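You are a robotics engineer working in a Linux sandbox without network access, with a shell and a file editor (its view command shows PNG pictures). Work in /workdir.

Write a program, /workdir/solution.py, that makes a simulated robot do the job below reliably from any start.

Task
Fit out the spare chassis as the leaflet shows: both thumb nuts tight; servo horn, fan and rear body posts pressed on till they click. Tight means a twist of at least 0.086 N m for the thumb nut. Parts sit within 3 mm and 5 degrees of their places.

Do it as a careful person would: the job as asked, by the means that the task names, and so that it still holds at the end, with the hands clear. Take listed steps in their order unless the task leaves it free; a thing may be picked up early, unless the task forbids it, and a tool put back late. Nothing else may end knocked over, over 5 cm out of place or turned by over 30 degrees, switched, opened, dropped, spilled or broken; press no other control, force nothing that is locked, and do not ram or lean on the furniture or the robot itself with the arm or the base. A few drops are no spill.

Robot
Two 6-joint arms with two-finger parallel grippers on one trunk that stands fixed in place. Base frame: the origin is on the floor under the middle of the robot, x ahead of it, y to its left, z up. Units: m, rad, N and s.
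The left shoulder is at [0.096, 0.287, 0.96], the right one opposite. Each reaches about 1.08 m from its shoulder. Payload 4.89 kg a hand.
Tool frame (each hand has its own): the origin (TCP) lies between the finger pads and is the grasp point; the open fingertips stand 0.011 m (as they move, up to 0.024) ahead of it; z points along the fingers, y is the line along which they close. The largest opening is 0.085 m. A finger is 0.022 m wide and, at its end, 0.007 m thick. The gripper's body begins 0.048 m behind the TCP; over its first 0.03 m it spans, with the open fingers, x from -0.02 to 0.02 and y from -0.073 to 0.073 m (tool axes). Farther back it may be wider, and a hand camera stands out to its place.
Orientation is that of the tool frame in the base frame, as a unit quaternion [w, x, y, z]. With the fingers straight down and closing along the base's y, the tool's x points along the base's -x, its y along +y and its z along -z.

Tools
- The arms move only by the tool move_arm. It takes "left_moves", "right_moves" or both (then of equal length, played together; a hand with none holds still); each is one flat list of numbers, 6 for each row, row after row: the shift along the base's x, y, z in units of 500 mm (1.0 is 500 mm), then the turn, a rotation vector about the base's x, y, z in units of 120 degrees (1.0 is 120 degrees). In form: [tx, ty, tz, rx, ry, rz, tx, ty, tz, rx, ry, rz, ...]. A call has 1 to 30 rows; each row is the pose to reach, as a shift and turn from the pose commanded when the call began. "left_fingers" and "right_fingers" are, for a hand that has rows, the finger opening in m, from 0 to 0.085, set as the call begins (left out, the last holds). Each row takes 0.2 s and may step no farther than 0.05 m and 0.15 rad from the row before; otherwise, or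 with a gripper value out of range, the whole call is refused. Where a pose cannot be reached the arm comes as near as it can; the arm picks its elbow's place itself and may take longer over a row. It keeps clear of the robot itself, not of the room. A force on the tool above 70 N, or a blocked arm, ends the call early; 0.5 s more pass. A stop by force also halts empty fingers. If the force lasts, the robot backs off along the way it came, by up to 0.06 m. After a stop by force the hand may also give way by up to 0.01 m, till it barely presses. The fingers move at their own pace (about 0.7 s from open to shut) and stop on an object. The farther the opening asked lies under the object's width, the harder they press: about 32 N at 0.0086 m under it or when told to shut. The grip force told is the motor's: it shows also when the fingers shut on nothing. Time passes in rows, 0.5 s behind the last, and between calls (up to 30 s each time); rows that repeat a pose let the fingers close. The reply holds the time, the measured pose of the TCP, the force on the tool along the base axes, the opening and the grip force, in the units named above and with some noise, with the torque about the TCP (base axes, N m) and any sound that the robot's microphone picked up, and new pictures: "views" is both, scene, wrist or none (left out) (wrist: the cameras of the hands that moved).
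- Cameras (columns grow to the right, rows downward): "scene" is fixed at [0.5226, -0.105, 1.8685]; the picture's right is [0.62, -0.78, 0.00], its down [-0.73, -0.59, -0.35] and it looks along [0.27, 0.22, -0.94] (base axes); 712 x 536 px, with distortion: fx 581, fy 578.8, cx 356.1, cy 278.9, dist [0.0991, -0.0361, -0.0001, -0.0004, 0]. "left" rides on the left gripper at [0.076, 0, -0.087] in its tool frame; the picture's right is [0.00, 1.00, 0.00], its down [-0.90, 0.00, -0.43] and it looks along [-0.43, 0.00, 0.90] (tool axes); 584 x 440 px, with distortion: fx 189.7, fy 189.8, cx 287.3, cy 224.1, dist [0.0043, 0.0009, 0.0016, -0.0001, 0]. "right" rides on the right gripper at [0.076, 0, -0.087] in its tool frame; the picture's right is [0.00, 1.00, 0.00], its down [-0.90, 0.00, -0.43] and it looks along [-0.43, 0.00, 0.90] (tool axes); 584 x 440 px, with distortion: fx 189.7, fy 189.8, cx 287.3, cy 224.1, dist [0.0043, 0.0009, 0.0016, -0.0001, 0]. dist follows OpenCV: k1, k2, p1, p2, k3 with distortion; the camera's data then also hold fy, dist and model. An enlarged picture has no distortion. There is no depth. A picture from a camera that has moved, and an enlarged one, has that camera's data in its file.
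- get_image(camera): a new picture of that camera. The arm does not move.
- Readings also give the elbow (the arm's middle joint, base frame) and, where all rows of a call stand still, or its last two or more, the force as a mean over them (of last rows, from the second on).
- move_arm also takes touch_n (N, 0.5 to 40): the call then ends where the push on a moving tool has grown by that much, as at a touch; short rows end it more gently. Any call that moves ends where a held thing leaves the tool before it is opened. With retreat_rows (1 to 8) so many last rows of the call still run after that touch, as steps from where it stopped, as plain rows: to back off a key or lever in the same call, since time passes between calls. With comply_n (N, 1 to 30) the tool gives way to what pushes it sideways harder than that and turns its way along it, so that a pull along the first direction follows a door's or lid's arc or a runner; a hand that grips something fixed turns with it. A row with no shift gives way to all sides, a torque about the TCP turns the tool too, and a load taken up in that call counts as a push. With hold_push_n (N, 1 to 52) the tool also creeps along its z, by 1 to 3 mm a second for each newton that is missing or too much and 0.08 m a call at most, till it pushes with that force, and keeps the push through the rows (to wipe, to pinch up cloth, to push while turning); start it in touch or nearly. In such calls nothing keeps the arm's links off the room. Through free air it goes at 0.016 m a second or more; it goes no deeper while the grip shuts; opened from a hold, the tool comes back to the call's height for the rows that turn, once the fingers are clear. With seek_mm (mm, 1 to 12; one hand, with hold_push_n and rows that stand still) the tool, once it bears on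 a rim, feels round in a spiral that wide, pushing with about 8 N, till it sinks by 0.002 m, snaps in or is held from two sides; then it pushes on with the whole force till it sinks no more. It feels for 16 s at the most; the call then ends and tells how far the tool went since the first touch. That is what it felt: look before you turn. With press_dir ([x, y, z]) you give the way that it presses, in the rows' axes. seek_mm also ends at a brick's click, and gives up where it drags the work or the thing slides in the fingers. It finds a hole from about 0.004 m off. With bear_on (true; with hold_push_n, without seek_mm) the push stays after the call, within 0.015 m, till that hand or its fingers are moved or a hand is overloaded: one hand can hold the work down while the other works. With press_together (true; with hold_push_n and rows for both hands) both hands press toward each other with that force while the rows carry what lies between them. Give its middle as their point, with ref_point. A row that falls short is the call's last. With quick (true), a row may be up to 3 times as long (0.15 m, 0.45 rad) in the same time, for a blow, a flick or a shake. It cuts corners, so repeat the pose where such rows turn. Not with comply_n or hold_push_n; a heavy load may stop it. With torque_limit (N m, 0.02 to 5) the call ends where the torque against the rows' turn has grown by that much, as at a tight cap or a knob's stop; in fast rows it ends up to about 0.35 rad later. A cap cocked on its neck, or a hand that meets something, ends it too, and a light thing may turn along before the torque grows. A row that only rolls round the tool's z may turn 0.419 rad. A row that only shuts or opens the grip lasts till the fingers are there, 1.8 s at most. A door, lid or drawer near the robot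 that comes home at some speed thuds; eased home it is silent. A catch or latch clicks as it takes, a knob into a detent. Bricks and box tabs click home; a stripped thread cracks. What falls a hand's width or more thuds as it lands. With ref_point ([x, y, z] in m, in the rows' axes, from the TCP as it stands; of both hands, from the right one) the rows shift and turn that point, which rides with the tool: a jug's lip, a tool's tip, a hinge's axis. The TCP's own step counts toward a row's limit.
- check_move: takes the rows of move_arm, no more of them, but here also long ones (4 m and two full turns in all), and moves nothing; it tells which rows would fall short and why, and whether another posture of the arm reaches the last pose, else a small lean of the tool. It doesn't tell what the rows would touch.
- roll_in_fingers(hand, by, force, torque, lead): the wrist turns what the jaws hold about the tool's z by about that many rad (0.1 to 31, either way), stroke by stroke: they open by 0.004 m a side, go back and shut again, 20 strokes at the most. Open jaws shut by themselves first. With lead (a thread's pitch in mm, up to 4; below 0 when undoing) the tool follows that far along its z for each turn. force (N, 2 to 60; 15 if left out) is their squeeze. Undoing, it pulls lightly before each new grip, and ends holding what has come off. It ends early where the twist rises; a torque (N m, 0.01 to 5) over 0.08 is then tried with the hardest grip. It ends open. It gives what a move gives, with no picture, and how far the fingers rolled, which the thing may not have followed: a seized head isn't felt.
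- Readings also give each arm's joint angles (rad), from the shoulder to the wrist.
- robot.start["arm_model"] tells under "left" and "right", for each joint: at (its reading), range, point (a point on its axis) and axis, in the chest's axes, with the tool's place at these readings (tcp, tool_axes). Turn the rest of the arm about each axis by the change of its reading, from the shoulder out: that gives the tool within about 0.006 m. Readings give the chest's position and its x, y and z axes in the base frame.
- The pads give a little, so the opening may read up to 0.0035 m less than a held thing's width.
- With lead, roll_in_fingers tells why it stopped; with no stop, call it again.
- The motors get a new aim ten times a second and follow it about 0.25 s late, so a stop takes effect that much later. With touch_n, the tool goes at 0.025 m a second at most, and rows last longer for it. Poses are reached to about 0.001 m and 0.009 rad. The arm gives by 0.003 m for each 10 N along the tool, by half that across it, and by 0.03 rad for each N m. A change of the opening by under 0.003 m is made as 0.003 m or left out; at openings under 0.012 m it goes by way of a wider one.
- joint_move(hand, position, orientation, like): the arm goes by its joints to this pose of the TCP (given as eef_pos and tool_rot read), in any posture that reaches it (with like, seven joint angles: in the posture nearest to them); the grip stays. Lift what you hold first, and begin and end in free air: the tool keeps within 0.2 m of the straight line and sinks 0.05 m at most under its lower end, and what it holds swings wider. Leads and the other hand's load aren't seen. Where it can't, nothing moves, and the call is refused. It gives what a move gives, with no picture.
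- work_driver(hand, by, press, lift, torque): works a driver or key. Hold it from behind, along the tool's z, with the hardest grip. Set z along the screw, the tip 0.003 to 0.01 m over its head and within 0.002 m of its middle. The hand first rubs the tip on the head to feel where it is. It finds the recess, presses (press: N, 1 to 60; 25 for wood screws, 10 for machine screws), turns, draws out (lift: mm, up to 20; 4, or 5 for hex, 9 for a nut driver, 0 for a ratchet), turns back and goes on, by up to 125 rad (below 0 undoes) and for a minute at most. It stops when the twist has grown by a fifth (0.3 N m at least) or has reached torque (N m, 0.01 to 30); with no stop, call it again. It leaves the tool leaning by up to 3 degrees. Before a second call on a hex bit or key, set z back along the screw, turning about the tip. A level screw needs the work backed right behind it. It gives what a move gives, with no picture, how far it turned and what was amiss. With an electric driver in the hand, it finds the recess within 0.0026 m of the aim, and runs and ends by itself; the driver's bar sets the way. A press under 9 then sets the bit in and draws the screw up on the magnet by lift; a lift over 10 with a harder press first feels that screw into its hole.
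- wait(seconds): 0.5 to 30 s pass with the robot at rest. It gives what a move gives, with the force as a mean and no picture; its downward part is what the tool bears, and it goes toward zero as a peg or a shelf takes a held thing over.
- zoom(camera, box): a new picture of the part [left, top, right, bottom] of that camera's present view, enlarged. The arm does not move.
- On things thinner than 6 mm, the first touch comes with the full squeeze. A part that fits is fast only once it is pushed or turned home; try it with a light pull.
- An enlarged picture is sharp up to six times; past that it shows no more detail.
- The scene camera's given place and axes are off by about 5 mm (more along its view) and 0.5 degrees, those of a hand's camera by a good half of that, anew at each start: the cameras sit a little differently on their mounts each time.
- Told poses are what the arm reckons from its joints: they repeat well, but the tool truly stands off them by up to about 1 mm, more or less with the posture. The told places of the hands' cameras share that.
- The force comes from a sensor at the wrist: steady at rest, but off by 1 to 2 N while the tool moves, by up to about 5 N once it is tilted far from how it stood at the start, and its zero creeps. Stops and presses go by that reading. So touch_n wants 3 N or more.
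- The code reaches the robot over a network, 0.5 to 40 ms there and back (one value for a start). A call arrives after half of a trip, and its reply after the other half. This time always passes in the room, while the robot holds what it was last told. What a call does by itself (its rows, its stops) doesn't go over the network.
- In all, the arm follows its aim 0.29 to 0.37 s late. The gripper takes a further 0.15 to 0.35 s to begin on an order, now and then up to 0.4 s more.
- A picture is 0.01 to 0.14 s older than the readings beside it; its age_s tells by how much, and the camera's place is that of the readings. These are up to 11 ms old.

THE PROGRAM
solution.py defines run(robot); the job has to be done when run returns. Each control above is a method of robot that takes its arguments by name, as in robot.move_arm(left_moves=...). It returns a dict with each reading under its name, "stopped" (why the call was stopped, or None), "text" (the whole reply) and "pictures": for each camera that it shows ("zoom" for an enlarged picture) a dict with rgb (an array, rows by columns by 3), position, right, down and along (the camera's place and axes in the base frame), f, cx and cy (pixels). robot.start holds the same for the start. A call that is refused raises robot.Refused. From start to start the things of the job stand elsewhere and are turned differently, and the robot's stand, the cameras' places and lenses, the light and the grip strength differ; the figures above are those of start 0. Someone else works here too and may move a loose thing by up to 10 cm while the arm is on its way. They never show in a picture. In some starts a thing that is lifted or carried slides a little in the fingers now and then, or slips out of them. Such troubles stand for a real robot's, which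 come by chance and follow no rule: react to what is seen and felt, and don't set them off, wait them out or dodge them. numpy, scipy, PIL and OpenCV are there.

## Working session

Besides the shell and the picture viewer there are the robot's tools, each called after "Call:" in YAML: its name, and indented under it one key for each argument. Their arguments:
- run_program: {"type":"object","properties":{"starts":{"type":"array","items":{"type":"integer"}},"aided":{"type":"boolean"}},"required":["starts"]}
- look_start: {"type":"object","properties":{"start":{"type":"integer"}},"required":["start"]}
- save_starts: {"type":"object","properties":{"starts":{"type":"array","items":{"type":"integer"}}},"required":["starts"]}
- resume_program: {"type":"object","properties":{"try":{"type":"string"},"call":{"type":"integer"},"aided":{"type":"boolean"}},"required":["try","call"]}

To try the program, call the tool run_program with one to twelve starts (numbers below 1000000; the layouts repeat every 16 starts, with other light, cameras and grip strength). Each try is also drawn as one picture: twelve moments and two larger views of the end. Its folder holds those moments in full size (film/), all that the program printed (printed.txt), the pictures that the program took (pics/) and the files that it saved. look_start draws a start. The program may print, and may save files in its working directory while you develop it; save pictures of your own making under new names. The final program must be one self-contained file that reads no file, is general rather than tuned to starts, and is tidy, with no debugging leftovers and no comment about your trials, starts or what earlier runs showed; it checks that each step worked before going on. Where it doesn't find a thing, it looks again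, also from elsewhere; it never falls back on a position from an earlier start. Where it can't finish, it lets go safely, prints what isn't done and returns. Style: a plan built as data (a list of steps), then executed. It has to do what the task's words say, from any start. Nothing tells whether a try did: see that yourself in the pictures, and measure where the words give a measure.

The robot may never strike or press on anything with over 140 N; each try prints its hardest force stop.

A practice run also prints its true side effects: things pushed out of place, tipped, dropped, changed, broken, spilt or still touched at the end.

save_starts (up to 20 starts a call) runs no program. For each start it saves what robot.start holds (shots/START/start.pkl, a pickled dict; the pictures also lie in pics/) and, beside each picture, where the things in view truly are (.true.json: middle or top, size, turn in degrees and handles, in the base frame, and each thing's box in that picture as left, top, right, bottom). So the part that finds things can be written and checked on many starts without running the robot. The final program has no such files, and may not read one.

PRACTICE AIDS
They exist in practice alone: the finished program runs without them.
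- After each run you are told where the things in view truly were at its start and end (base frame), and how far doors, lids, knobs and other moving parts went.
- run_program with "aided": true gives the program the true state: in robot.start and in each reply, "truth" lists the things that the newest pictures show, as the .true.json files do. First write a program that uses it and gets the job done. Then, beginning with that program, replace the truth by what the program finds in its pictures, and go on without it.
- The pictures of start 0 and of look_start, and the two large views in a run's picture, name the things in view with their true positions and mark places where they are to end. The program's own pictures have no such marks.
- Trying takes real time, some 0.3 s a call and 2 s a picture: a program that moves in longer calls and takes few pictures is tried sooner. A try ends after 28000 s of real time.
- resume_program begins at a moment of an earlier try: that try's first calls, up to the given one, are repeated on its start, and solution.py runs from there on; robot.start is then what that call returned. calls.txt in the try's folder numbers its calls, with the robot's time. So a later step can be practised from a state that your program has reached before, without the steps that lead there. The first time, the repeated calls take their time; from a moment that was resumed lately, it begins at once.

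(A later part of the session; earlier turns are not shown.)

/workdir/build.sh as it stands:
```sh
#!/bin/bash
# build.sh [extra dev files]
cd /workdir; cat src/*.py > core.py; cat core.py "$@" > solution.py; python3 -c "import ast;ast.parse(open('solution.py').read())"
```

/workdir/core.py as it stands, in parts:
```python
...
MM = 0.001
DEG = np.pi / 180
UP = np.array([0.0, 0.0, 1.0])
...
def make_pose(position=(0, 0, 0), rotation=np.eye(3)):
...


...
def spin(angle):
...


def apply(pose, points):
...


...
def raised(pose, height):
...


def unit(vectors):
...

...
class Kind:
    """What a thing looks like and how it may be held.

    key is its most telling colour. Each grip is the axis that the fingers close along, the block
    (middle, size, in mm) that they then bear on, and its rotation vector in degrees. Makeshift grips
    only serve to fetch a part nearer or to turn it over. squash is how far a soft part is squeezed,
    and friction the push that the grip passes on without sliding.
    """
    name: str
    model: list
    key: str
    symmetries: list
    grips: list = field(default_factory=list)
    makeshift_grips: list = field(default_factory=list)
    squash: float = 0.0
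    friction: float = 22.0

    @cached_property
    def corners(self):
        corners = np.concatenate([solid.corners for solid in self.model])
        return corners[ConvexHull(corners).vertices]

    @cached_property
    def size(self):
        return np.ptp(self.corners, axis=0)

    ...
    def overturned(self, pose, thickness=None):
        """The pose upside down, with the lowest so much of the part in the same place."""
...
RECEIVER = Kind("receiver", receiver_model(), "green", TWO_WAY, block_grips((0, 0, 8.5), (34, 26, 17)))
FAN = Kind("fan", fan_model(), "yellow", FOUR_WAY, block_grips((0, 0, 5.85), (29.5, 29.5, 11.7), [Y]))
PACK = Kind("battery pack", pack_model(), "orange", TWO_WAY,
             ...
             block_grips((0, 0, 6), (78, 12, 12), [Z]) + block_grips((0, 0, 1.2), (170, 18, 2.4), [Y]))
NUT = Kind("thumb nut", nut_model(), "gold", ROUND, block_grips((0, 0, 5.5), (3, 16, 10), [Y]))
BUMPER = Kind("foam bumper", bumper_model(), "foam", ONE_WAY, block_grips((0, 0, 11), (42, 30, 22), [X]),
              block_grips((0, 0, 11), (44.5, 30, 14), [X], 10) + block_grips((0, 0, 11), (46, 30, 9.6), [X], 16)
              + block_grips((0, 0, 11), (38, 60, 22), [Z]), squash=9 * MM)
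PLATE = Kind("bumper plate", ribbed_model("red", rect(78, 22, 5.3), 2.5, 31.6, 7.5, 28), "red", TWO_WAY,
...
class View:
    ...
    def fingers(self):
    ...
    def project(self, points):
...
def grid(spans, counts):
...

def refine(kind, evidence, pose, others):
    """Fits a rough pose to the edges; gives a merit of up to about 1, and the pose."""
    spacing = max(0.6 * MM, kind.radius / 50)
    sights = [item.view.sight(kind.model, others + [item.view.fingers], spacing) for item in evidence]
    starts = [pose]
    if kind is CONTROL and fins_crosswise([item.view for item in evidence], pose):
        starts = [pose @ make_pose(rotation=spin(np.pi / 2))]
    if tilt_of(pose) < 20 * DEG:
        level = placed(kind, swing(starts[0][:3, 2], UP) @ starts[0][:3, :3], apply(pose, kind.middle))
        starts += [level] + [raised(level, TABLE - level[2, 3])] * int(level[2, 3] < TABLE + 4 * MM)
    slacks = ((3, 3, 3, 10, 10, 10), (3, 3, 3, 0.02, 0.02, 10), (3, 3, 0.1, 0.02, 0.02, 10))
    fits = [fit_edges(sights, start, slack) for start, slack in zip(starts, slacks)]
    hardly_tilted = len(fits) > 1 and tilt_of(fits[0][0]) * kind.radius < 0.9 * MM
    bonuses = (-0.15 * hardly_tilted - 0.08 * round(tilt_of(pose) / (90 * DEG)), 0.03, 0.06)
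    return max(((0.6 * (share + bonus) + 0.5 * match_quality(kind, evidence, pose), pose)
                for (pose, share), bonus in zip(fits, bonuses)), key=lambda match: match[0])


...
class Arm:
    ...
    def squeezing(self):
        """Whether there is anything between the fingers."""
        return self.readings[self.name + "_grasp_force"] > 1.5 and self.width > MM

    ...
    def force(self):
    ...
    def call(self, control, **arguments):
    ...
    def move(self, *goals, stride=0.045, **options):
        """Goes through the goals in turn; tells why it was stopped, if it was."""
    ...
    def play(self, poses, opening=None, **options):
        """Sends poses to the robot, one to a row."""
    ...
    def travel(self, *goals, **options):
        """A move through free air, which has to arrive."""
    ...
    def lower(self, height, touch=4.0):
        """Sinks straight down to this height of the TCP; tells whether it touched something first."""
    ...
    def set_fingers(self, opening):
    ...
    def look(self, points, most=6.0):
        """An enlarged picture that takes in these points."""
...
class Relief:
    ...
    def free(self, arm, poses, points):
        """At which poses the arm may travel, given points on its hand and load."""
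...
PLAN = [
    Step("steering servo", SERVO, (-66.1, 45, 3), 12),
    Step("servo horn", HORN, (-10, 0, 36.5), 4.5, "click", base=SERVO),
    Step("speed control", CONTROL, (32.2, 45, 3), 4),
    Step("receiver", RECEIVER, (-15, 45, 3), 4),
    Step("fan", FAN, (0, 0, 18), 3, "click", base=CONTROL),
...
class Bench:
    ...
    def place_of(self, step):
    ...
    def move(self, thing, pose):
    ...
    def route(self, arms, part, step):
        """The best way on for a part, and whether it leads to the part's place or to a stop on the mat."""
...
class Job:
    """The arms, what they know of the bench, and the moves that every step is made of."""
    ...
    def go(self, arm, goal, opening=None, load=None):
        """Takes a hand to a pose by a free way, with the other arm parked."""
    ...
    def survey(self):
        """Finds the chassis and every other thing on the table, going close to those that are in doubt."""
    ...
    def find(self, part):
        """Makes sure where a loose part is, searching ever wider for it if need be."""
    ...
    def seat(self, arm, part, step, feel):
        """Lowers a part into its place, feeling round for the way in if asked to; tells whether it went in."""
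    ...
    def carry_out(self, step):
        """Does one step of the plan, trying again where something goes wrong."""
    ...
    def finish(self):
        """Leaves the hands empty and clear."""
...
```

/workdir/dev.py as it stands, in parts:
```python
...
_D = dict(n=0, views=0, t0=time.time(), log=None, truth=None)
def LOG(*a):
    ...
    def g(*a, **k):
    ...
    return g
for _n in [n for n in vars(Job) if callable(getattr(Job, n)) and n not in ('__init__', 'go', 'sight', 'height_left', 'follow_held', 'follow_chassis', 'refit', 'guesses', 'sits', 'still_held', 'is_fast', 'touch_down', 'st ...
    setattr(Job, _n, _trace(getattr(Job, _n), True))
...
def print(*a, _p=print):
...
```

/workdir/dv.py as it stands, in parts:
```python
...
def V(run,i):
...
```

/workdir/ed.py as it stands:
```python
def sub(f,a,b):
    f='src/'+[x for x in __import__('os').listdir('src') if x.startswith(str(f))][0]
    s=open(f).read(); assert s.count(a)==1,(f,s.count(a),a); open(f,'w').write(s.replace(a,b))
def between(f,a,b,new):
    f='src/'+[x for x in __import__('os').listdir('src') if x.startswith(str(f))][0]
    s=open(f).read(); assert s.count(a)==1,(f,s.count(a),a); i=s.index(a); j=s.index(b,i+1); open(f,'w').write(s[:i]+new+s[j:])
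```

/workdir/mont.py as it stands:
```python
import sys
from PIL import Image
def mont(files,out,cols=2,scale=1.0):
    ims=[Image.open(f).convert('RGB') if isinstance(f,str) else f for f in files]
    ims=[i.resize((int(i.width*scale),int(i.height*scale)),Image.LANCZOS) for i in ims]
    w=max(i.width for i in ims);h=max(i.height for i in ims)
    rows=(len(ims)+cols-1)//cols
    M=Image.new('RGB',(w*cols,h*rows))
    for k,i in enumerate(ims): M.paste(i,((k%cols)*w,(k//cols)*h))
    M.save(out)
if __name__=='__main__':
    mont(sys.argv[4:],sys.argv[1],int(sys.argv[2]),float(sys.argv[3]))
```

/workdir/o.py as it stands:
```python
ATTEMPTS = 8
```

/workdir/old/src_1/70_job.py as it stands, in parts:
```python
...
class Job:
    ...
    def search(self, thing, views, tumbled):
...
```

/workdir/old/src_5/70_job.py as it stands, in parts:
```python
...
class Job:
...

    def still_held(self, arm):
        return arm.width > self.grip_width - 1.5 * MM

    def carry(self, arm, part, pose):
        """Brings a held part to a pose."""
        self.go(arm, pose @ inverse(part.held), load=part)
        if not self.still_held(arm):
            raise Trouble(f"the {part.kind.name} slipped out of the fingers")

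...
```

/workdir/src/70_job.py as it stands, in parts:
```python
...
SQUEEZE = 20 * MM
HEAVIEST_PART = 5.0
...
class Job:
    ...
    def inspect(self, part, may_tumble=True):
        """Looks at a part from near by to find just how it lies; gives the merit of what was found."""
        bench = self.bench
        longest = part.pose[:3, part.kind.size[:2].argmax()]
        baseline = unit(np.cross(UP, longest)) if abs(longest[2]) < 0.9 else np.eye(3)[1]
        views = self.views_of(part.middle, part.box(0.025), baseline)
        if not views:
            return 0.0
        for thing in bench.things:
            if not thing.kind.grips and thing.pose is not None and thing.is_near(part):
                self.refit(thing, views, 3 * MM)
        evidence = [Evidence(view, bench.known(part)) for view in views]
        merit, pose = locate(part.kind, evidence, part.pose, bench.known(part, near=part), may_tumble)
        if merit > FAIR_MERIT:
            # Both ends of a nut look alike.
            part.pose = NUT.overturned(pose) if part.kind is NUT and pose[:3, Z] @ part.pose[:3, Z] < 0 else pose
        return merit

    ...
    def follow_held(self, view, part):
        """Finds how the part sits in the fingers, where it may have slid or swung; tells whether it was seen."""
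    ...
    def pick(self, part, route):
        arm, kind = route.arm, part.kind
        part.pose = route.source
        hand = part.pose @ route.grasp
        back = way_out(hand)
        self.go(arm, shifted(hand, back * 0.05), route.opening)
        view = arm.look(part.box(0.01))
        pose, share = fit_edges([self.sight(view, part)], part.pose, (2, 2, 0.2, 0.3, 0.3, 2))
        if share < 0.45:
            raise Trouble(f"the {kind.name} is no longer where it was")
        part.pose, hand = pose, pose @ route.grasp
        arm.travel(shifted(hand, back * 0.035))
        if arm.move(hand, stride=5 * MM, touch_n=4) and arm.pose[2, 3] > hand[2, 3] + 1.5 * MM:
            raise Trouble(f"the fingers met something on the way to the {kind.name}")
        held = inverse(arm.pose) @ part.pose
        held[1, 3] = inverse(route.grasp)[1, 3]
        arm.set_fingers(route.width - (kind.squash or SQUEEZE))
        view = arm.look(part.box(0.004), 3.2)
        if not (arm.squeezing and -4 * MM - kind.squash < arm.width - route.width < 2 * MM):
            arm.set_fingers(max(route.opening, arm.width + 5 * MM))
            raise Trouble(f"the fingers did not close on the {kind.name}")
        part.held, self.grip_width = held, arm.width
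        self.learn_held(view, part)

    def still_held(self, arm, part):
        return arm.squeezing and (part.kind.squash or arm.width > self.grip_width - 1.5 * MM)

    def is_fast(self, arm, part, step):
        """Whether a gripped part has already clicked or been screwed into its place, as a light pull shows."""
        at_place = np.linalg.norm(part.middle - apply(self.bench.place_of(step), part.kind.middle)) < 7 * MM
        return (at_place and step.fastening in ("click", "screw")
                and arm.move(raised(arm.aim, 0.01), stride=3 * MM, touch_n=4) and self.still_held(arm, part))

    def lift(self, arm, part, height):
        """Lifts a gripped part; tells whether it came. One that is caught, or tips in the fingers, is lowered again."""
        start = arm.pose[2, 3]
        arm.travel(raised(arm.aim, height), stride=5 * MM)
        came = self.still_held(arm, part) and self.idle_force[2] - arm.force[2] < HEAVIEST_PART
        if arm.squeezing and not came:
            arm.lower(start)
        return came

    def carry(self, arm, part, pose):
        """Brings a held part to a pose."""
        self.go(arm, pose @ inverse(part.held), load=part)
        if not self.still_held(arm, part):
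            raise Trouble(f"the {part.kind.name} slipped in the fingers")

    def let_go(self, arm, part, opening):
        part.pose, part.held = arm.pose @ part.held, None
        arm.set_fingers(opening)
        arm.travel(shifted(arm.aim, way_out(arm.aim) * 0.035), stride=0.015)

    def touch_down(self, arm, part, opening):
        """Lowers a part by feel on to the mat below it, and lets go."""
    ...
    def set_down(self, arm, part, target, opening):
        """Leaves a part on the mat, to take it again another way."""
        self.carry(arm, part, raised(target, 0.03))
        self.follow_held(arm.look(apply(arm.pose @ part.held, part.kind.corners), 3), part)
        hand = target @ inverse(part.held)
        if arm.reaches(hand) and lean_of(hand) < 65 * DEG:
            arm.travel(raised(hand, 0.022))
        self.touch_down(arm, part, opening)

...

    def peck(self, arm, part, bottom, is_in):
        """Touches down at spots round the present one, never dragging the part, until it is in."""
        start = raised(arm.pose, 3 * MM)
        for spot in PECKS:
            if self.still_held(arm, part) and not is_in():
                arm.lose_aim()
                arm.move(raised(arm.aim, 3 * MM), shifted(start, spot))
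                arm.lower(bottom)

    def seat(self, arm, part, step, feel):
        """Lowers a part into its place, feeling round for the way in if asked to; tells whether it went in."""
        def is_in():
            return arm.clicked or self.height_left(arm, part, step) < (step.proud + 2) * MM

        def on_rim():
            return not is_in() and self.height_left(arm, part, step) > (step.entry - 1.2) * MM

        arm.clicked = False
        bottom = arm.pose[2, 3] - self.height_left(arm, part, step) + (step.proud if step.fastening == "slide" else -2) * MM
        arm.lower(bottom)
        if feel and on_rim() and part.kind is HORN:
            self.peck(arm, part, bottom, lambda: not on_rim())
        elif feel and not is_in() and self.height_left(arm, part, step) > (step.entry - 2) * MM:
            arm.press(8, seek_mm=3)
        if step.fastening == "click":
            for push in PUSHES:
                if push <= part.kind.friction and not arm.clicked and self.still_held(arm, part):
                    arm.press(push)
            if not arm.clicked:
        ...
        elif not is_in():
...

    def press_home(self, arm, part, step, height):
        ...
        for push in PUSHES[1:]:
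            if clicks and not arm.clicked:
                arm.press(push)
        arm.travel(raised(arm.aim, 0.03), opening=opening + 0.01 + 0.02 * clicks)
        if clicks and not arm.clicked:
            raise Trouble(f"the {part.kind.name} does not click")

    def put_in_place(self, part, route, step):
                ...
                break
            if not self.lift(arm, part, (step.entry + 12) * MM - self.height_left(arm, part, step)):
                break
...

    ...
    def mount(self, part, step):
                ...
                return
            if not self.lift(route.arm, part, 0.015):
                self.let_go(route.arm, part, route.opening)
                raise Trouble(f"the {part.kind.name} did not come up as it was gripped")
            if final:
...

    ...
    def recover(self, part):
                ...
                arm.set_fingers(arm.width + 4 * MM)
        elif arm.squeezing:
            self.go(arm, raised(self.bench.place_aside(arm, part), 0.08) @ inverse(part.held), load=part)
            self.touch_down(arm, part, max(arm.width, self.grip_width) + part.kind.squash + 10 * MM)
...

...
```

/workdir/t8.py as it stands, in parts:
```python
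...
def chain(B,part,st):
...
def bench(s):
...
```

View /workdir/v/a.png

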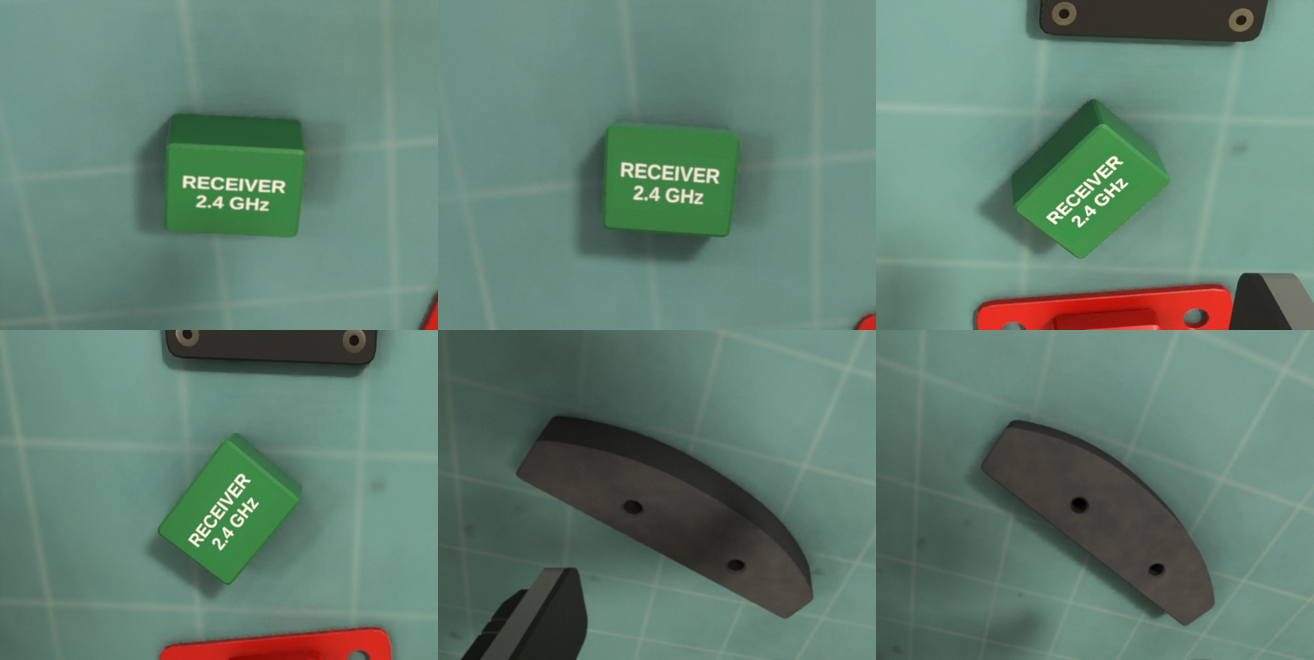

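```bash
cd /workdir && cat > e2.py <<'E'
from ed import *
sub(20,'''    only serve to fetch a part nearer or to turn it over. squash is how far a soft part is squeezed,
    and friction the push that the grip passes on without sliding.
''','''    only serve to fetch a part nearer or to turn it over. squash is how far a soft part is squeezed,
    and friction the push that the grip passes on without sliding. A two-faced part looks the same
    from above and below, but fits only one way up.
''')
sub(20,'''    friction: float = 22.0
''','''    friction: float = 22.0
    two_faced: bool = False
''')
sub(20,'(29.5, 29.5, 11.7), [Y]))','(29.5, 29.5, 11.7), [Y]), two_faced=True)')
sub(20,'(3, 16, 10), [Y]))','(3, 16, 10), [Y]), two_faced=True)')
sub(20,'squash=9 * MM)','squash=6 * MM)')
sub(35,'''def refine(kind''','''def lettering(views, pose):
    """How many views show the receiver's lettering on the top of this pose, less those that show that face blank."""
    top = apply(pose, grid((13 * MM, 6 * MM, 0), (80, 40, 1)) + UP * RECEIVER.size[Z]).reshape(40, 80, 3)
    votes = 0
    for view in views:
        if unit(view.eye - top[20, 40]) @ pose[:3, Z] > 0.25:
            red = cv2.remap(view.rgb, view.project(top).astype(np.float32), None, cv2.INTER_LINEAR)[..., 0]
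            votes += 1 if np.percentile(red, 92) > 1.5 * np.percentile(red, 25) else -1
    return votes


def refine(kind''')
sub(70,'''            # Both ends of a nut look alike.
            part.pose = NUT.overturned(pose) if part.kind is NUT and pose[:3, Z] @ part.pose[:3, Z] < 0 else pose
''','''            twins = [pose, part.kind.overturned(pose)]
            if part.kind is RECEIVER:
                pose = max(twins, key=lambda twin: lettering(views, twin))
            elif part.kind.two_faced:
                pose = max(twins, key=lambda twin: twin[:3, Z] @ part.pose[:3, Z])
            part.pose = pose
''')
sub(70,'''        arm.set_fingers(route.width - (kind.squash or SQUEEZE))
''','''        for squeeze in (-2 * MM, kind.squash) if kind.squash else (SQUEEZE,):
            arm.set_fingers(route.width - squeeze)
''')
between(70,'''    def still_held(self, arm, part):''','''    def is_fast(''','''    def still_held(self, arm):
        return arm.squeezing and abs(arm.width - self.grip_width) < 1.5 * MM

''')
between(70,'''    def lift(self, arm, part, height):''','''    def carry(''','''    def lift(self, arm, height):
        """Lifts a gripped part; tells whether it came free. One that is caught is lowered again."""
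        start = arm.pose[2, 3]
        arm.travel(raised(arm.aim, height), stride=5 * MM)
        caught = self.idle_force[2] - arm.force[2] > HEAVIEST_PART
        if caught:
            arm.lower(start)
        return not caught

''')
s=open('src/70_job.py').read()
s=s.replace('self.still_held(arm, part)','self.still_held(arm)').replace('def peck(self, arm, part, ','def peck(self, arm, ').replace('self.peck(arm, part, ','self.peck(arm, ').replace('self.lift(arm, part, ','self.lift(arm, ')
open('src/70_job.py','w').write(s)
sub(70,'''            if not self.lift(route.arm, part, 0.015):
                self.let_go(route.arm, part, route.opening)
''','''            if not (self.lift(route.arm, 0.015) and self.still_held(route.arm)):
                if route.arm.squeezing:
                    self.touch_down(route.arm, part, route.opening)
''')
sub(70,'''        if clicks and not arm.clicked:
            raise''','''        if clicks and not arm.clicked:
            if part.kind.two_faced:
                part.pose = part.kind.overturned(part.pose)
            raise''')
E
python3 e2.py; ./build.sh
cat > w2.py <<'E'
import re,glob,collections,numpy as np
C=collections.Counter(); rise=collections.defaultdict(list)
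for f in glob.glob('runs/02[789]_start*/log.txt'):
    w0=None
    for l in open(f):
        m=re.search(r'w([0-9.]+) g(\d+)',l) if l.startswith('  #') else None
        if m and float(m.group(1))>80: C[m.group(2)]+=1
        if l.startswith('> lift'): w0=last; name=' '.join(l.split()[3:5]); mx=0
        if m:
            last=float(m.group(1))
            if w0 and 'finge' in l: rise[name].append(mx); w0=None
            elif w0 and int(m.group(2))>2: mx=max(mx,last-w0)
print(C)
for n,v in rise.items(): print(n,len(v),np.round(sorted(v)[-4:],1))
E
python3 w2.py; cat dv.py | grep -n "def " ; sed -n 1,25p t12.py
```

```text
Counter({'0': 2527})
steering servo 39 [0 0 0 0]
servo horn 39 [0 0 0 0]
speed control 49 [0 0 0 0]
receiver receiver 26 [0 0 0 0]
fan fan 32 [0 0 0 0]
battery pack 85 [0 0 0 0]
battery strap 37 [0 0 0 0]
thumb nut 78 [0 0 0 0]
foam bumper 67 [7.2 7.5 8.  8.3]
bumper plate 37 [0 0 0 0]
body post 63 [0 0 0 0]
receiver 0.015 14 [0 0 0 0]
fan 0.015 23 [0 0 0 0]
6:def loadv(run):
11:def gam(im,g=.7): return (255*(im/255.)**g).astype(np.uint8)
12:def truth(s): return json.load(open(f'shots/{s%16}/pics/000_scene.true.json'))['things']
13:def draw(v,items,scale=1.5,crop=False):
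22:def true_poses(s,T=None):
30:def err(k,p,q):
34:def V(run,i):
36:def nxt(run,i,name):
41:def job_at(run,i,view=None):
54:def pp(p): return '%s T%.0f y%.0f'%((p[:3,3]*1000).round(1),tilt_of(p)/DEG,np.arctan2(p[1,0],p[0,0])/DEG)
55:def show(r): return r and '%s c%.1f lean %.0f/%.0f w%.0f/%.0f/%.0f -> %s'%(r.arm.name,r.cost,lean_of(r.source@r.grasp)/DEG,lean_of(r.target@r.grasp)/DEG,r.width/MM,r.opening/MM,r.release/MM,pp(r.target))
from t8 import *
names=sys.argv[1:]
for st in PLAN:
    if st.name.split()[-1] not in names or 'rear' in st.name or 'battery side' in st.name: continue
    k=st.kind;seen=[]
    for tip in [turn([a*DEG,0,0]) for a in(95,-95,178)]+[turn([0,a*DEG,0]) for a in(90,-90)]:
        p=settle(k,placed(k,spin(.5)@tip,np.array([.8,-.4,.8])))
        if tilt_of(p)<.1 or any(min(np.linalg.norm(p[2,:3]-S@q) for S in k.symmetries)<.15 for q in seen): continue
        seen.append(p[2,:3])
        B=bench(0)
        for s2 in PLAN[:PLAN.index(st)]:
            t=next(x for x in B.things if x.kind is s2.kind and not x.step);t.step=s2;t.pose=B.place_of(s2)
        part=next(x for x in B.things if x.kind is k and not x.step);part.pose=p
        print(k.name,p[2,:3].round(1),chain(B,part,st),flush=True)
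```

```bash
cd /workdir && export OMP_NUM_THREADS=1 && python3 - <<'E'
from ed import *
sub(40,'"_grasp_force"] > 1.5','"_grasp_force"] > 1.0')
E
./build.sh; cat > w3.py <<'E'
from dv import *
import re,glob
R=[];S=[]
for f in sorted(glob.glob('runs/02[89]_start*/log.txt')):
    L=open(f).read().split('\n'); run=f.split('/')[1]
    for i,l in enumerate(L):
        m=re.match(r'= locate receiver.*-> ([0-9.]+) \[(.*)\] T([0-9.]+) y([-0-9.]+)',l)
        if m and float(m.group(1))>0.5:
            vs=[V(run,int(x.split()[1])) for x in L[i-14:i] if x.startswith('  view')][-2:]
            pose=make_pose(np.array(m.group(2).split(),float)*MM,spin(float(m.group(4))*DEG))
            for v in vs:
                top=apply(pose,grid((13*MM,6*MM,0),(80,40,1))+UP*.017).reshape(40,80,3)
                red=cv2.remap(v.rgb,v.project(top).astype(np.float32),None,cv2.INTER_LINEAR)[...,0]; R.append(np.percentile(red,92)/np.percentile(red,25))
                top=apply(pose,grid((13*MM,1.5*MM,0),(80,40,1))+[0,.0095,.017]).reshape(40,80,3)
                red=cv2.remap(v.rgb,v.project(top).astype(np.float32),None,cv2.INTER_LINEAR)[...,0]; S.append(np.percentile(red,92)/np.percentile(red,25))
            if lettering(vs,pose)!=2: print(run,lettering(vs,pose),lettering(vs,RECEIVER.overturned(pose)))
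print(len(R),np.round(sorted(R)[:5],2),np.round(sorted(S)[-5:],2))
E
python3 w3.py
cat > t13.py <<'E'
from t8 import *
st=PLAN[4]
for s in map(int,sys.argv[1:]):
    B=bench(s)
    for s2 in PLAN[:4]:
        t=next(x for x in B.things if x.kind is s2.kind and not x.step);t.step=s2;t.pose=B.place_of(s2)
    part=next(x for x in B.things if x.kind is FAN);part.pose=FAN.overturned(B.place_of(st))
    print(s,chain(B,part,st),flush=True)
E
(python3 t13.py 0 1 2 3 4 5 6 7 > /tmp/a.txt 2>&1 & python3 t13.py 8 9 10 11 12 13 14 15 > /tmp/b.txt 2>&1; wait); cat /tmp/a.txt /tmp/b.txt | cut -c1-220
```

```text
58 [3.03 3.15 3.17 3.24 3.47] [1.12 1.13 1.14 1.18 1.23]
0 l52/38(4.7)T90>90 l15/45(2.4)T30>0 l0/0(2.0)
1 l52/38(4.6)T90>90 l45/30(3.4)T15>0 l0/0(2.0)
2 l52/38(4.8)T90>90 l15/45(2.5)T30>0 l0/0(2.1)
3 l52/38(4.8)T90>90 l45/15(1.6)T30>0 l0/0(2.1)
4 l52/38(4.9)T90>90 r37/52(5.5)r0/0(2.0)
5 l52/38(4.8)T90>90 l52/8(1.4)T30>0 l0/0(2.1)
6 l52/38(4.8)T90>90 l30/30(2.0)T30>0 l0/0(2.0)
7 l52/38(4.7)T90>90 l60/15(5.6)T15>0 l0/0(2.1)
8 l52/38(4.9)T90>90 r60/15(2.4)T15>0 l0/0(2.1)[9s]
9 l52/38(4.9)T90>90 l37/23(1.8)T30>0 l0/0(2.1)
10 l52/38(4.9)T90>90 l8/52(2.6)T30>0 l0/0(2.0)
11 l52/38(4.8)T90>90 l0/48(1.9)T42>0 r0/0(2.0)
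12 l52/38(4.9)T90>90 l0/60(2.7)T30>0 l0/0(2.0)
13 l52/38(4.8)T90>90 l0/60(2.8)T30>0 l0/0(2.1)
14 l52/38(4.9)T90>90 l37/23(2.0)T30>0 l0/0(2.1)
15 l52/38(4.9)T90>90 r30/45(4.0)T15>0 l0/0(2.0)
```

```bash
cd /workdir && python3 - <<'E'
from ed import *
sub(35,'> 1.5 * np.percentile(red, 25)','> 1.9 * np.percentile(red, 25)')
E
cat > x2.py <<'E'
def run(robot):
    job = _D['job'] = Job(robot); job.survey()
    step = PLAN[10]; part = next(t for t in job.bench.things if t.kind is BUMPER)
    job.find(part)
    route, final = job.bench.route(list(job.arms.values()), part, step)
    arm = route.arm; part.pose = route.source; hand = part.pose @ route.grasp
    job.go(arm, raised(hand, 0.05), route.opening); arm.move(hand, stride=5 * MM, touch_n=4)
    R = job.readings; out = open('exp.txt', 'w')
    def st(s): return '%.1f/%.1f%s' % (arm.width / MM, R[arm.name + '_grasp_force'], '!' if s else '')
    for rep in range(3):
        for sq in (6, 7):
            line = []
            arm.set_fingers(route.width + 2 * MM); line.append(st(arm.play([arm.aim] * 2, route.width - sq * MM)))
            line.append(st(arm.call('wait', seconds=0.5)))
            line.append(st(arm.move(raised(hand, 0.012), stride=5 * MM)))
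            line.append(st(arm.move(hand, stride=5 * MM)))
            arm.set_fingers(route.opening)
            out.write('%d %s\n' % (sq, ' '.join(line))); out.flush()
    LOG('STATE 10')
    job.carry_out(step)
    LOG('STATE 11')
    job.finish()
E
./build.sh dev.py x2.py
```

```text
(no output)
```

Call:
run_program:
  starts: [56,58,64,60,41,47]
  aided: true

```text
start 56: the program ran to its end; ended at 238 s after 133 calls; force stops 0; side effects: none; picture: runs/031_start56/film.png
truly, at the start (base frame, m): spare chassis middle [0.725, 0.067, 0.776], turned -94.0 degrees; saddle pack middle [0.742, -0.365, 0.751], turned 8.0 degrees; saddle pack middle [0.879, -0.045, 0.751], turned 108.0 degrees; battery strap middle [0.717, -0.177, 0.756], turned -177.0 degrees; steering servo middle [0.858, 0.415, 0.76], turned 144.0 degrees; radio receiver middle [1.005, 0.249, 0.748], turned 75.0 degrees; speed control middle [0.913, 0.098, 0.75], turned 145.0 degrees; foam bumper middle [0.782, 0.455, 0.751], turned -174.0 degrees; bumper plate middle [0.945, 0.488, 0.746], turned -84.0 degrees; thumb nut middle [0.754, -0.22, 0.76], turned -90.0 degrees; body post middle [0.842, -0.22, 0.779], turned -90.0 degrees; thumb nut middle [0.809, -0.216, 0.755], turned -86.0 degrees; body post middle [0.886, -0.22, 0.779], turned -90.0 degrees; servo horn middle [0.745, 0.31, 0.761], turned -90.0 degrees; cooling fan middle [0.902, -0.306, 0.746], turned 84.0 degrees
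truly, at the end (base frame, m): spare chassis middle [0.725, 0.067, 0.776], turned -94.0 degrees; saddle pack middle [0.742, -0.365, 0.751], turned 8.0 degrees; saddle pack middle [0.879, -0.045, 0.751], turned 108.0 degrees; battery strap middle [0.717, -0.177, 0.756], turned -177.0 degrees; steering servo middle [0.858, 0.415, 0.76], turned 144.0 degrees; radio receiver middle [1.005, 0.249, 0.748], turned 75.0 degrees; speed control middle [0.913, 0.098, 0.75], turned 145.0 degrees; foam bumper middle [0.736, 0.229, 0.754], turned -94.0 degrees; bumper plate middle [0.945, 0.488, 0.746], turned -84.0 degrees; thumb nut middle [0.754, -0.22, 0.76], turned -90.0 degrees; body post middle [0.842, -0.22, 0.779], turned -90.0 degrees; thumb nut middle [0.809, -0.216, 0.755], turned -86.0 degrees; body post middle [0.886, -0.22, 0.779], turned -90.0 degrees; servo horn middle [0.745, 0.31, 0.761], turned -90.0 degrees; cooling fan middle [0.902, -0.306, 0.746], turned 84.0 degrees

start 58: the program ran to its end; ended at 262 s after 145 calls; force stops 0; side effects: none; picture: runs/031_start58/film.png
truly, at the start (base frame, m): spare chassis middle [0.713, 0.144, 0.776], turned -86.0 degrees; saddle pack middle [0.742, -0.235, 0.751], turned -8.0 degrees; saddle pack middle [0.963, -0.045, 0.751], turned 88.0 degrees; battery strap middle [0.874, 0.062, 0.746], turned 79.0 degrees; steering servo middle [0.923, 0.537, 0.76], turned 45.0 degrees; radio receiver middle [0.657, 0.369, 0.748], turned -65.0 degrees; speed control middle [0.91, 0.23, 0.75], turned 141.0 degrees; foam bumper middle [1.037, 0.463, 0.751], turned -91.0 degrees; bumper plate middle [0.791, 0.509, 0.746], turned -61.0 degrees; thumb nut middle [0.754, -0.17, 0.76], turned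 -90.0 degrees; body post middle [0.842, -0.17, 0.779], turned -90.0 degrees; thumb nut middle [0.8, -0.147, 0.751], turned -89.0 degrees; body post middle [0.886, -0.17, 0.779], turned -90.0 degrees; servo horn middle [0.745, 0.36, 0.761], turned -90.0 degrees; cooling fan middle [0.958, 0.141, 0.746], turned -4.0 degrees
truly, at the end (base frame, m): spare chassis middle [0.713, 0.144, 0.776], turned -86.0 degrees; saddle pack middle [0.742, -0.235, 0.751], turned -8.0 degrees; saddle pack middle [0.963, -0.045, 0.751], turned 88.0 degrees; battery strap middle [0.874, 0.062, 0.746], turned 79.0 degrees; steering servo middle [0.923, 0.537, 0.76], turned 45.0 degrees; radio receiver middle [0.657, 0.369, 0.748], turned -65.0 degrees; speed control middle [0.91, 0.23, 0.75], turned 141.0 degrees; foam bumper middle [0.702, 0.307, 0.754], turned -87.0 degrees; bumper plate middle [0.791, 0.509, 0.746], turned -61.0 degrees; thumb nut middle [0.754, -0.17, 0.76], turned -90.0 degrees; body post middle [0.842, -0.17, 0.779], turned -90.0 degrees; thumb nut middle [0.8, -0.147, 0.751], turned -89.0 degrees; body post middle [0.886, -0.17, 0.779], turned -90.0 degrees; servo horn middle [0.745, 0.36, 0.761], turned -90.0 degrees; cooling fan middle [0.958, 0.141, 0.746], turned -4.0 degrees

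start 64: the program ran to its end; ended at 300 s after 161 calls; force stops 0; side effects: none; picture: runs/031_start64/film.png
truly, at the start (base frame, m): spare chassis middle [0.712, 0.206, 0.776], turned -76.0 degrees; saddle pack middle [0.904, -0.254, 0.751], turned 92.0 degrees; saddle pack middle [0.834, -0.181, 0.751], turned 89.0 degrees; battery strap middle [0.767, -0.035, 0.762], turned -1.0 degrees; steering servo middle [0.819, 0.563, 0.76], turned -142.0 degrees; radio receiver middle [0.899, 0.199, 0.748], turned -107.0 degrees; speed control middle [0.984, 0.419, 0.75], turned 82.0 degrees; foam bumper middle [1.033, 0.528, 0.751], turned -138.0 degrees; bumper plate middle [0.711, 0.556, 0.746], turned -98.0 degrees; thumb nut middle [0.754, -0.07, 0.76], turned -90.0 degrees; body post middle [0.842, -0.07, 0.779], turned -90.0 degrees; thumb nut middle [0.798, -0.07, 0.76], turned -90.0 degrees; body post middle [0.886, -0.07, 0.779], turned -90.0 degrees; servo horn middle [0.745, 0.46, 0.761], turned -90.0 degrees; cooling fan middle [0.896, -0.137, 0.746], turned 62.0 degrees
truly, at the end (base frame, m): spare chassis middle [0.712, 0.206, 0.776], turned -76.0 degrees; saddle pack middle [0.904, -0.254, 0.751], turned 92.0 degrees; saddle pack middle [0.834, -0.181, 0.751], turned 89.0 degrees; battery strap middle [0.767, -0.035, 0.762], turned -1.0 degrees; steering servo middle [0.819, 0.563, 0.76], turned -142.0 degrees; radio receiver middle [0.899, 0.199, 0.748], turned -107.0 degrees; speed control middle [0.984, 0.419, 0.75], turned 82.0 degrees; foam bumper middle [0.672, 0.363, 0.754], turned -75.0 degrees; bumper plate middle [0.711, 0.556, 0.746], turned -98.0 degrees; thumb nut middle [0.754, -0.07, 0.76], turned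 -90.0 degrees; body post middle [0.842, -0.07, 0.779], turned -90.0 degrees; thumb nut middle [0.798, -0.07, 0.76], turned -90.0 degrees; body post middle [0.886, -0.07, 0.779], turned -90.0 degrees; servo horn middle [0.745, 0.46, 0.761], turned -90.0 degrees; cooling fan middle [0.896, -0.137, 0.746], turned 62.0 degrees

start 60: the program ran to its end; ended at 224 s after 124 calls; force stops 0; side effects: none; picture: runs/031_start60/film.png
truly, at the start (base frame, m): spare chassis middle [0.722, 0.028, 0.776], turned -72.0 degrees; saddle pack middle [0.663, -0.228, 0.751], turned -74.0 degrees; saddle pack middle [0.946, -0.416, 0.751], turned 37.0 degrees; battery strap middle [0.952, -0.095, 0.746], turned 77.0 degrees; steering servo middle [0.832, 0.382, 0.76], turned -172.0 degrees; radio receiver middle [0.974, 0.347, 0.748], turned -125.0 degrees; speed control middle [0.937, 0.218, 0.75], turned 146.0 degrees; foam bumper middle [0.935, 0.516, 0.751], turned 169.0 degrees; bumper plate middle [0.733, 0.444, 0.746], turned -94.0 degrees; thumb nut middle [0.749, -0.208, 0.751], turned -102.0 degrees; body post middle [0.842, -0.22, 0.779], turned -90.0 degrees; thumb nut middle [0.789, -0.202, 0.751], turned -88.0 degrees; body post middle [0.886, -0.22, 0.779], turned -90.0 degrees; servo horn middle [0.745, 0.31, 0.761], turned -90.0 degrees; cooling fan middle [0.846, -0.277, 0.746], turned 158.0 degrees
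truly, at the end (base frame, m): spare chassis middle [0.722, 0.028, 0.776], turned -72.0 degrees; saddle pack middle [0.663, -0.228, 0.751], turned -74.0 degrees; saddle pack middle [0.946, -0.416, 0.751], turned 37.0 degrees; battery strap middle [0.952, -0.095, 0.746], turned 77.0 degrees; steering servo middle [0.832, 0.382, 0.76], turned -172.0 degrees; radio receiver middle [0.974, 0.347, 0.748], turned -125.0 degrees; speed control middle [0.937, 0.218, 0.75], turned 146.0 degrees; foam bumper middle [0.672, 0.183, 0.754], turned -72.0 degrees; bumper plate middle [0.733, 0.444, 0.746], turned -94.0 degrees; thumb nut middle [0.749, -0.208, 0.751], turned -102.0 degrees; body post middle [0.842, -0.22, 0.779], turned -90.0 degrees; thumb nut middle [0.789, -0.202, 0.751], turned -88.0 degrees; body post middle [0.886, -0.22, 0.779], turned -90.0 degrees; servo horn middle [0.745, 0.31, 0.761], turned -90.0 degrees; cooling fan middle [0.846, -0.277, 0.746], turned 158.0 degrees

start 41: the program ran to its end; ended at 255 s after 145 calls; force stops 0; side effects: none; picture: runs/031_start41/film.png
truly, at the start (base frame, m): spare chassis middle [0.811, 0.178, 0.776], turned -92.0 degrees; saddle pack middle [0.82, -0.293, 0.751], turned -58.0 degrees; saddle pack middle [1.046, -0.15, 0.751], turned -47.0 degrees; battery strap middle [0.791, -0.04, 0.748], turned 167.0 degrees; steering servo middle [0.675, 0.503, 0.76], turned 62.0 degrees; radio receiver middle [0.968, 0.159, 0.748], turned -95.0 degrees; speed control middle [0.954, 0.261, 0.75], turned 154.0 degrees; foam bumper middle [0.971, 0.496, 0.751], turned -95.0 degrees; bumper plate middle [0.951, 0.368, 0.746], turned -108.0 degrees; thumb nut middle [0.754, -0.12, 0.76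], turned -90.0 degrees; body post middle [0.842, -0.12, 0.779], turned -90.0 degrees; thumb nut middle [0.798, -0.12, 0.76], turned -90.0 degrees; body post middle [0.886, -0.12, 0.779], turned -90.0 degrees; servo horn middle [0.745, 0.41, 0.761], turned -90.0 degrees; cooling fan middle [0.961, 0.027, 0.746], turned 134.0 degrees
truly, at the end (base frame, m): spare chassis middle [0.811, 0.178, 0.776], turned -92.0 degrees; saddle pack middle [0.82, -0.293, 0.751], turned -58.0 degrees; saddle pack middle [1.046, -0.15, 0.751], turned -47.0 degrees; battery strap middle [0.791, -0.04, 0.748], turned 167.0 degrees; steering servo middle [0.675, 0.503, 0.76], turned 62.0 degrees; radio receiver middle [0.968, 0.159, 0.748], turned -95.0 degrees; speed control middle [0.954, 0.261, 0.75], turned 154.0 degrees; foam bumper middle [0.816, 0.341, 0.754], turned -92.0 degrees; bumper plate middle [0.951, 0.368, 0.746], turned -108.0 degrees; thumb nut middle [0.754, -0.12, 0.76], turned -90.0 degrees; body post middle [0.842, -0.12, 0.779], turned -90.0 degrees; thumb nut middle [0.798, -0.12, 0.76], turned -90.0 degrees; body post middle [0.886, -0.12, 0.779], turned -90.0 degrees; servo horn middle [0.745, 0.41, 0.761], turned -90.0 degrees; cooling fan middle [0.961, 0.027, 0.746], turned 134.0 degrees

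start 47: the program ran to its end; ended at 285 s after 155 calls; force stops 0; side effects: none; picture: runs/031_start47/film.png
truly, at the start (base frame, m): spare chassis middle [0.791, 0.068, 0.776], turned -92.0 degrees; saddle pack middle [0.72, -0.43, 0.751], turned -25.0 degrees; saddle pack middle [0.954, -0.284, 0.751], turned 15.0 degrees; battery strap middle [0.82, -0.181, 0.762], turned 0.0 degrees; steering servo middle [0.806, 0.422, 0.76], turned -65.0 degrees; radio receiver middle [0.645, 0.248, 0.748], turned -178.0 degrees; speed control middle [1.0, 0.06, 0.75], turned -164.0 degrees; foam bumper middle [0.97, 0.283, 0.751], turned 0.0 degrees; bumper plate middle [0.961, 0.469, 0.746], turned 103.0 degrees; thumb nut middle [0.775, -0.225, 0.754], turned -102.0 degrees; body post middle [0.842, -0.22, 0.779], turned -90.0 degrees; thumb nut middle [0.81, -0.223, 0.755], turned -96.0 degrees; body post middle [0.886, -0.22, 0.779], turned -90.0 degrees; servo horn middle [0.745, 0.31, 0.761], turned -90.0 degrees; cooling fan middle [0.964, -0.042, 0.746], turned 164.0 degrees
truly, at the end (base frame, m): spare chassis middle [0.791, 0.068, 0.776], turned -92.0 degrees; saddle pack middle [0.72, -0.43, 0.751], turned -25.0 degrees; saddle pack middle [0.954, -0.284, 0.751], turned 15.0 degrees; battery strap middle [0.82, -0.181, 0.762], turned 0.0 degrees; steering servo middle [0.806, 0.422, 0.76], turned -65.0 degrees; radio receiver middle [0.645, 0.248, 0.748], turned -178.0 degrees; speed control middle [1.0, 0.06, 0.75], turned -164.0 degrees; foam bumper middle [0.796, 0.231, 0.754], turned -92.0 degrees; bumper plate middle [0.961, 0.469, 0.746], turned 103.0 degrees; thumb nut middle [0.775, -0.225, 0.754], turned -102.0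 degrees; body post middle [0.842, -0.22, 0.779], turned -90.0 degrees; thumb nut middle [0.81, -0.223, 0.755], turned -96.0 degrees; body post middle [0.886, -0.22, 0.779], turned -90.0 degrees; servo horn middle [0.745, 0.31, 0.761], turned -90.0 degrees; cooling fan middle [0.964, -0.042, 0.746], turned 164.0 degrees
```

```bash
cd /workdir && cat > bs.sh <<'E'
for r in runs/$1_start*; do echo "${r#runs/}: $(awk '/^STATE 10/,/^STATE 11/' $r/log.txt | awk '/^> seat/,/^= seat/' | grep "#\|left \|^= seat" | grep -v "^> " | sed -e 's/  */ /g' -e 's/ Mz[-0-9.]*//' -e 's/\[[0-9. -]*\] L[0-9]*//' -e 's/stopped in row.*held thing.*/LEFT/' -e 's/stopped in.*//' -e 's/#[0-9]* [0-9]*s move [0-9]* //' -e 's/= seat.*-> /=>/' -e 's/touch=/t/' -e 's/hold_=8 seek_=3/SEEK/' -e 's/->//' -e 's/F\[ *[-0-9.]* *[-0-9.]* *\([-0-9.]*\) *\]//' -e 's/left //' -e 's/TOUCH/T/'| cut -c1-40 | tr -d '\n' | sed -e 's/  */ /g')"; done
E
bash bs.sh 031; for r in runs/031_start*; do echo $r; sort -s -k1,1 $r/exp.txt | paste - - - ; done
```

```text
031_start41:  75.8 t4.0 w36.3 g4 T 65.8 t9 w42.4 g2 LEFT 8.9=>True 
031_start47:  76.3 t4.0 w41.0 g13 T 44.0 t9 w42.1 g15 9.9=>True 
031_start56:  76.3 t4.0 w37.1 g4 T 65.5 t9 w37.1 g4 9.8=>True 
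031_start58:  75.9 t4.0 w40.9 g22 T 42.2 t9 w42.0 g33 9.4=>True 
031_start60:  75.8 t4.0 w37.6 g3 9.1=>True 
031_start64:  75.6 t4.0 w41.3 g15 T 42.1 t9 w41.9 g24 9.7=>True 
runs/031_start41
6 38.0/2.6! 45.6/1.4 36.3/0.1 36.7/0.6	6 37.2/2.9 37.2/2.8 37.2/3.0 37.2/3.4	6 35.9/4.4 35.9/4.4 35.9/4.4 35.9/4.3
7 36.7/3.8 36.7/3.6 36.7/4.0 35.9/4.6	7 34.9/6.0 34.9/6.7 34.9/5.9 34.9/6.4	7 36.3/4.2 36.3/4.2 36.3/4.4 36.3/3.2
runs/031_start47
6 41.8/6.0! 41.8/2.7 40.7/0.1 41.0/0.9	6 40.3/0.8 40.3/1.7 40.0/0.2 40.3/1.0	6 40.7/1.3 40.7/0.7 40.0/0.1 40.3/0.7
7 42.1/0.8! 38.9/14.4 39.6/0.0! 40.0/0.8	7 39.2/0.0! 39.2/0.3 39.2/0.1 39.6/0.3	7 39.6/1.8 39.2/0.5 38.9/0.1 39.2/0.7
runs/031_start56
6 35.2/5.1 35.2/5.2 35.2/5.7 35.2/5.2	6 37.1/2.9! 46.1/0.1 36.5/0.1 36.8/0.6	6 37.1/3.4 37.1/3.8 36.8/3.0 37.1/4.1
7 36.5/3.8 36.5/5.0 36.5/3.9 36.5/3.9	7 35.5/0.7 35.5/0.1 35.8/0.6 35.8/0.9	7 36.5/4.6 36.5/4.0 36.5/4.2 36.8/5.0
runs/031_start58
6 36.5/4.8 36.5/4.9 35.9/4.3 35.9/4.4	6 36.9/3.4 36.9/3.4 36.9/2.9 36.9/4.0	6 37.2/4.1 37.2/4.2 36.9/3.4 37.2/3.8
7 35.9/4.5 35.9/4.1 35.9/4.2 35.9/5.1	7 36.5/4.3! 36.5/4.1 36.5/4.1 36.5/4.4	7 35.9/4.3 35.9/4.7 35.9/4.6 35.9/4.1
runs/031_start60
6 37.6/3.8 37.6/3.4 37.6/2.9 37.2/3.3	6 42.3/1.8! 37.2/3.6 37.2/3.3 37.2/3.8	6 37.2/3.4 37.2/3.2 37.2/2.9 37.2/3.5
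7 36.7/4.3 36.7/4.3 36.7/3.5 36.7/3.8	7 36.4/4.1 36.4/3.7 36.4/3.5 36.4/3.6	7 36.7/3.9 36.7/4.4 36.4/3.4 36.4/3.8
runs/031_start64
6 38.3/2.5! 44.6/0.0 37.3/2.2 37.3/3.5	6 37.3/3.7 37.3/3.1 37.3/3.3 37.3/3.9	6 37.3/3.4 37.3/3.8 37.3/3.0 37.6/4.2
7 36.3/4.1 36.3/3.8 36.3/4.0 36.3/3.9	7 36.3/4.4 36.3/4.7 36.3/4.2 37.0/4.7	7 36.3/4.0 36.3/3.9 36.3/3.9 36.3/4.0
```

```bash
cd /workdir && cat > e3.py <<'E'
from ed import *
sub(40,'''        """Whether there is anything between the fingers."""''','''        """Whether the fingers bear on something hard."""''')
sub(70,'''        for squeeze in (-2 * MM, kind.squash) if kind.squash else (SQUEEZE,):
            arm.set_fingers(route.width - squeeze)
''','''        if kind.squash:
            arm.set_fingers(route.width + 2 * MM)
            arm.set_fingers(route.width - kind.squash)
            arm.call("wait", seconds=2.0)
        else:
            arm.set_fingers(route.width - SQUEEZE)
''')
sub(70,'if not (arm.squeezing and -4 * MM','if not ((arm.squeezing or kind.squash) and -4 * MM')
between(70,'''    def still_held(self, arm):''','''    def is_fast(''','''    def still_held(self, arm, part):
        """Whether the fingers' readings are as they were; those of a soft part tell nothing."""
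        return part.kind.squash or (arm.squeezing and abs(arm.width - self.grip_width) < 1.5 * MM)

    def shows_in_hand(self, arm, part):
        return self.follow_held(arm.look(apply(arm.pose @ part.held, part.kind.corners), 3), part)

''')
s=open('src/70_job.py').read()
s=s.replace('self.still_held(arm)','self.still_held(arm, part)').replace('self.still_held(route.arm)','self.still_held(route.arm, part)').replace('def peck(self, arm, ','def peck(self, arm, part, ').replace('self.peck(arm, ','self.peck(arm, part, ')
a='    self.follow_held(arm.look(apply(arm.pose @ part.held, part.kind.corners), 3), part)'
assert s.count(a)==2
s=s.replace(a,'    self.shows_in_hand(arm, part)')
open('src/70_job.py','w').write(s)
sub(70,'''                if route.arm.squeezing:
''','''                if route.arm.squeezing or part.kind.squash:
''')
sub(70,'''        elif arm.squeezing:
''','''        elif arm.squeezing or (part.kind.squash and self.shows_in_hand(arm, part)):
''')
sub(70,'''        else:
            part.pose, part.held = arm.pose @ part.held, None
''','''        else:
            arm.set_fingers(arm.width + 10 * MM)
            part.pose, part.held = arm.pose @ part.held, None
''')
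E
python3 e3.py; sed -i "s/'is_fast', /'is_fast', 'shows_in_hand', /" dev.py; ./build.sh dev.py o.py; grep -n "def set_down" -A12 src/70_job.py; for s in 62 64; do grep -B14 "PRINT.*did not close on the \(bumper plate\|battery strap\)" runs/029_start$s/log.txt | grep -v view | sed -e 's/  */ /g' -e 's/ Mz[-0-9.]*//' | cut -c1-130 | tail -11; done
```

```text
293:    def set_down(self, arm, part, target, opening):
294-        """Leaves a part on the mat, to take it again another way."""
295-        self.carry(arm, part, raised(target, 0.03))
296-        self.shows_in_hand(arm, part)
297-        hand = target @ inverse(part.held)
298-        if arm.reaches(hand) and lean_of(hand) < 65 * DEG:
299-            arm.travel(raised(hand, 0.022))
300-        self.touch_down(arm, part, opening)
301-
302-    def line_up(self, arm, part, step, turned):
303-        """Brings a held part right over its place, looking at both on the way down."""
304-        bench, height, views = self.bench, (step.entry + 7) * MM, []
305-        clear = max(CARRY_HEIGHT - bench.place_of(step)[2, 3], height + (35 if step.base is not CHASSIS else 8) * MM)
= route bumper plate bumper plate -> left c1.0 lean 0/0 w12/24/20 True 
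> pick bumper plate left c1.0 lean 0/0 w12/24/20
 #711 1232s move 13 finge=0.024 -> [655. 168.5 818.5] L0 F[1.6 0.9 0.3] w24.0 g0 
 fit pick bumper plate share 0.83 d[-0.17 -0.48 -0.02] r[0.08 0.02 0.03] -> [654.5 167.9 740. ] T0.1 y-99.9
 #714 1234s move 1 -> [654.2 167.8 803.4] L0 F[2.5 1.8 0.7] w24.0 g0 
 #715 1236s move 7 touch=4 -> [654.3 168. 768.4] L0 F[1.8 1.6 0.5] w24.0 g0 
 #716 1237s move 2 finge=0.0 -> [654.2 167.9 768.4] L0 F[1.7 0.9 0.1] w0.0 g27 
 #719 1240s move 2 finge=0.024 -> [654.2 167.7 769. ] L0 F[1.8 0.9 0.1] w24.0 g0 
! pick the fingers did not close on the bumper plate
! mount the fingers did not close on the bumper plate
PRINT At the bumper plate: the fingers did not close on the bumper plate.
> pick battery strap left c1.1 lean 0/0 w12/24/20
 #306 520s move 14 -> [ 549.7 -499.4 1099.9] L0 F[ 0.3 -0.2 0. ] w84.8 g0 
 #307 526s move 18 finge=0.024 -> [769.2 -35. 830.7] L0 F[0.7 0.2 0.4] w23.8 g0 
 fit pick battery strap share 0.64 d[-0.96 -0.23 0.04] r[-0.19 0.09 0.28] -> [768.1 -34.6 753. ] T0.2 y-1.0
 #310 528s move 1 -> [768.2 -34.8 816.6] L0 F[0.2 0. 0.3] w23.8 g0 
 #311 530s move 8 touch=4 -> [768.2 -34.9 781.5] L0 F[0.2 0.7 1.1] w23.8 g0 
 #312 531s move 2 finge=0.0 -> [768.1 -35.1 783.1] L0 F[-0.1 0.8 3.9] w15.5 g37 
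 #315 534s move 2 finge=0.024 -> [768.2 -34.6 781.9] L1 F[ 0.8 -0.4 2.9] w24.4 g0 
! pick the fingers did not close on the battery strap
! mount the fingers did not close on the battery strap
PRINT At the battery strap: the fingers did not close on the battery strap.
```

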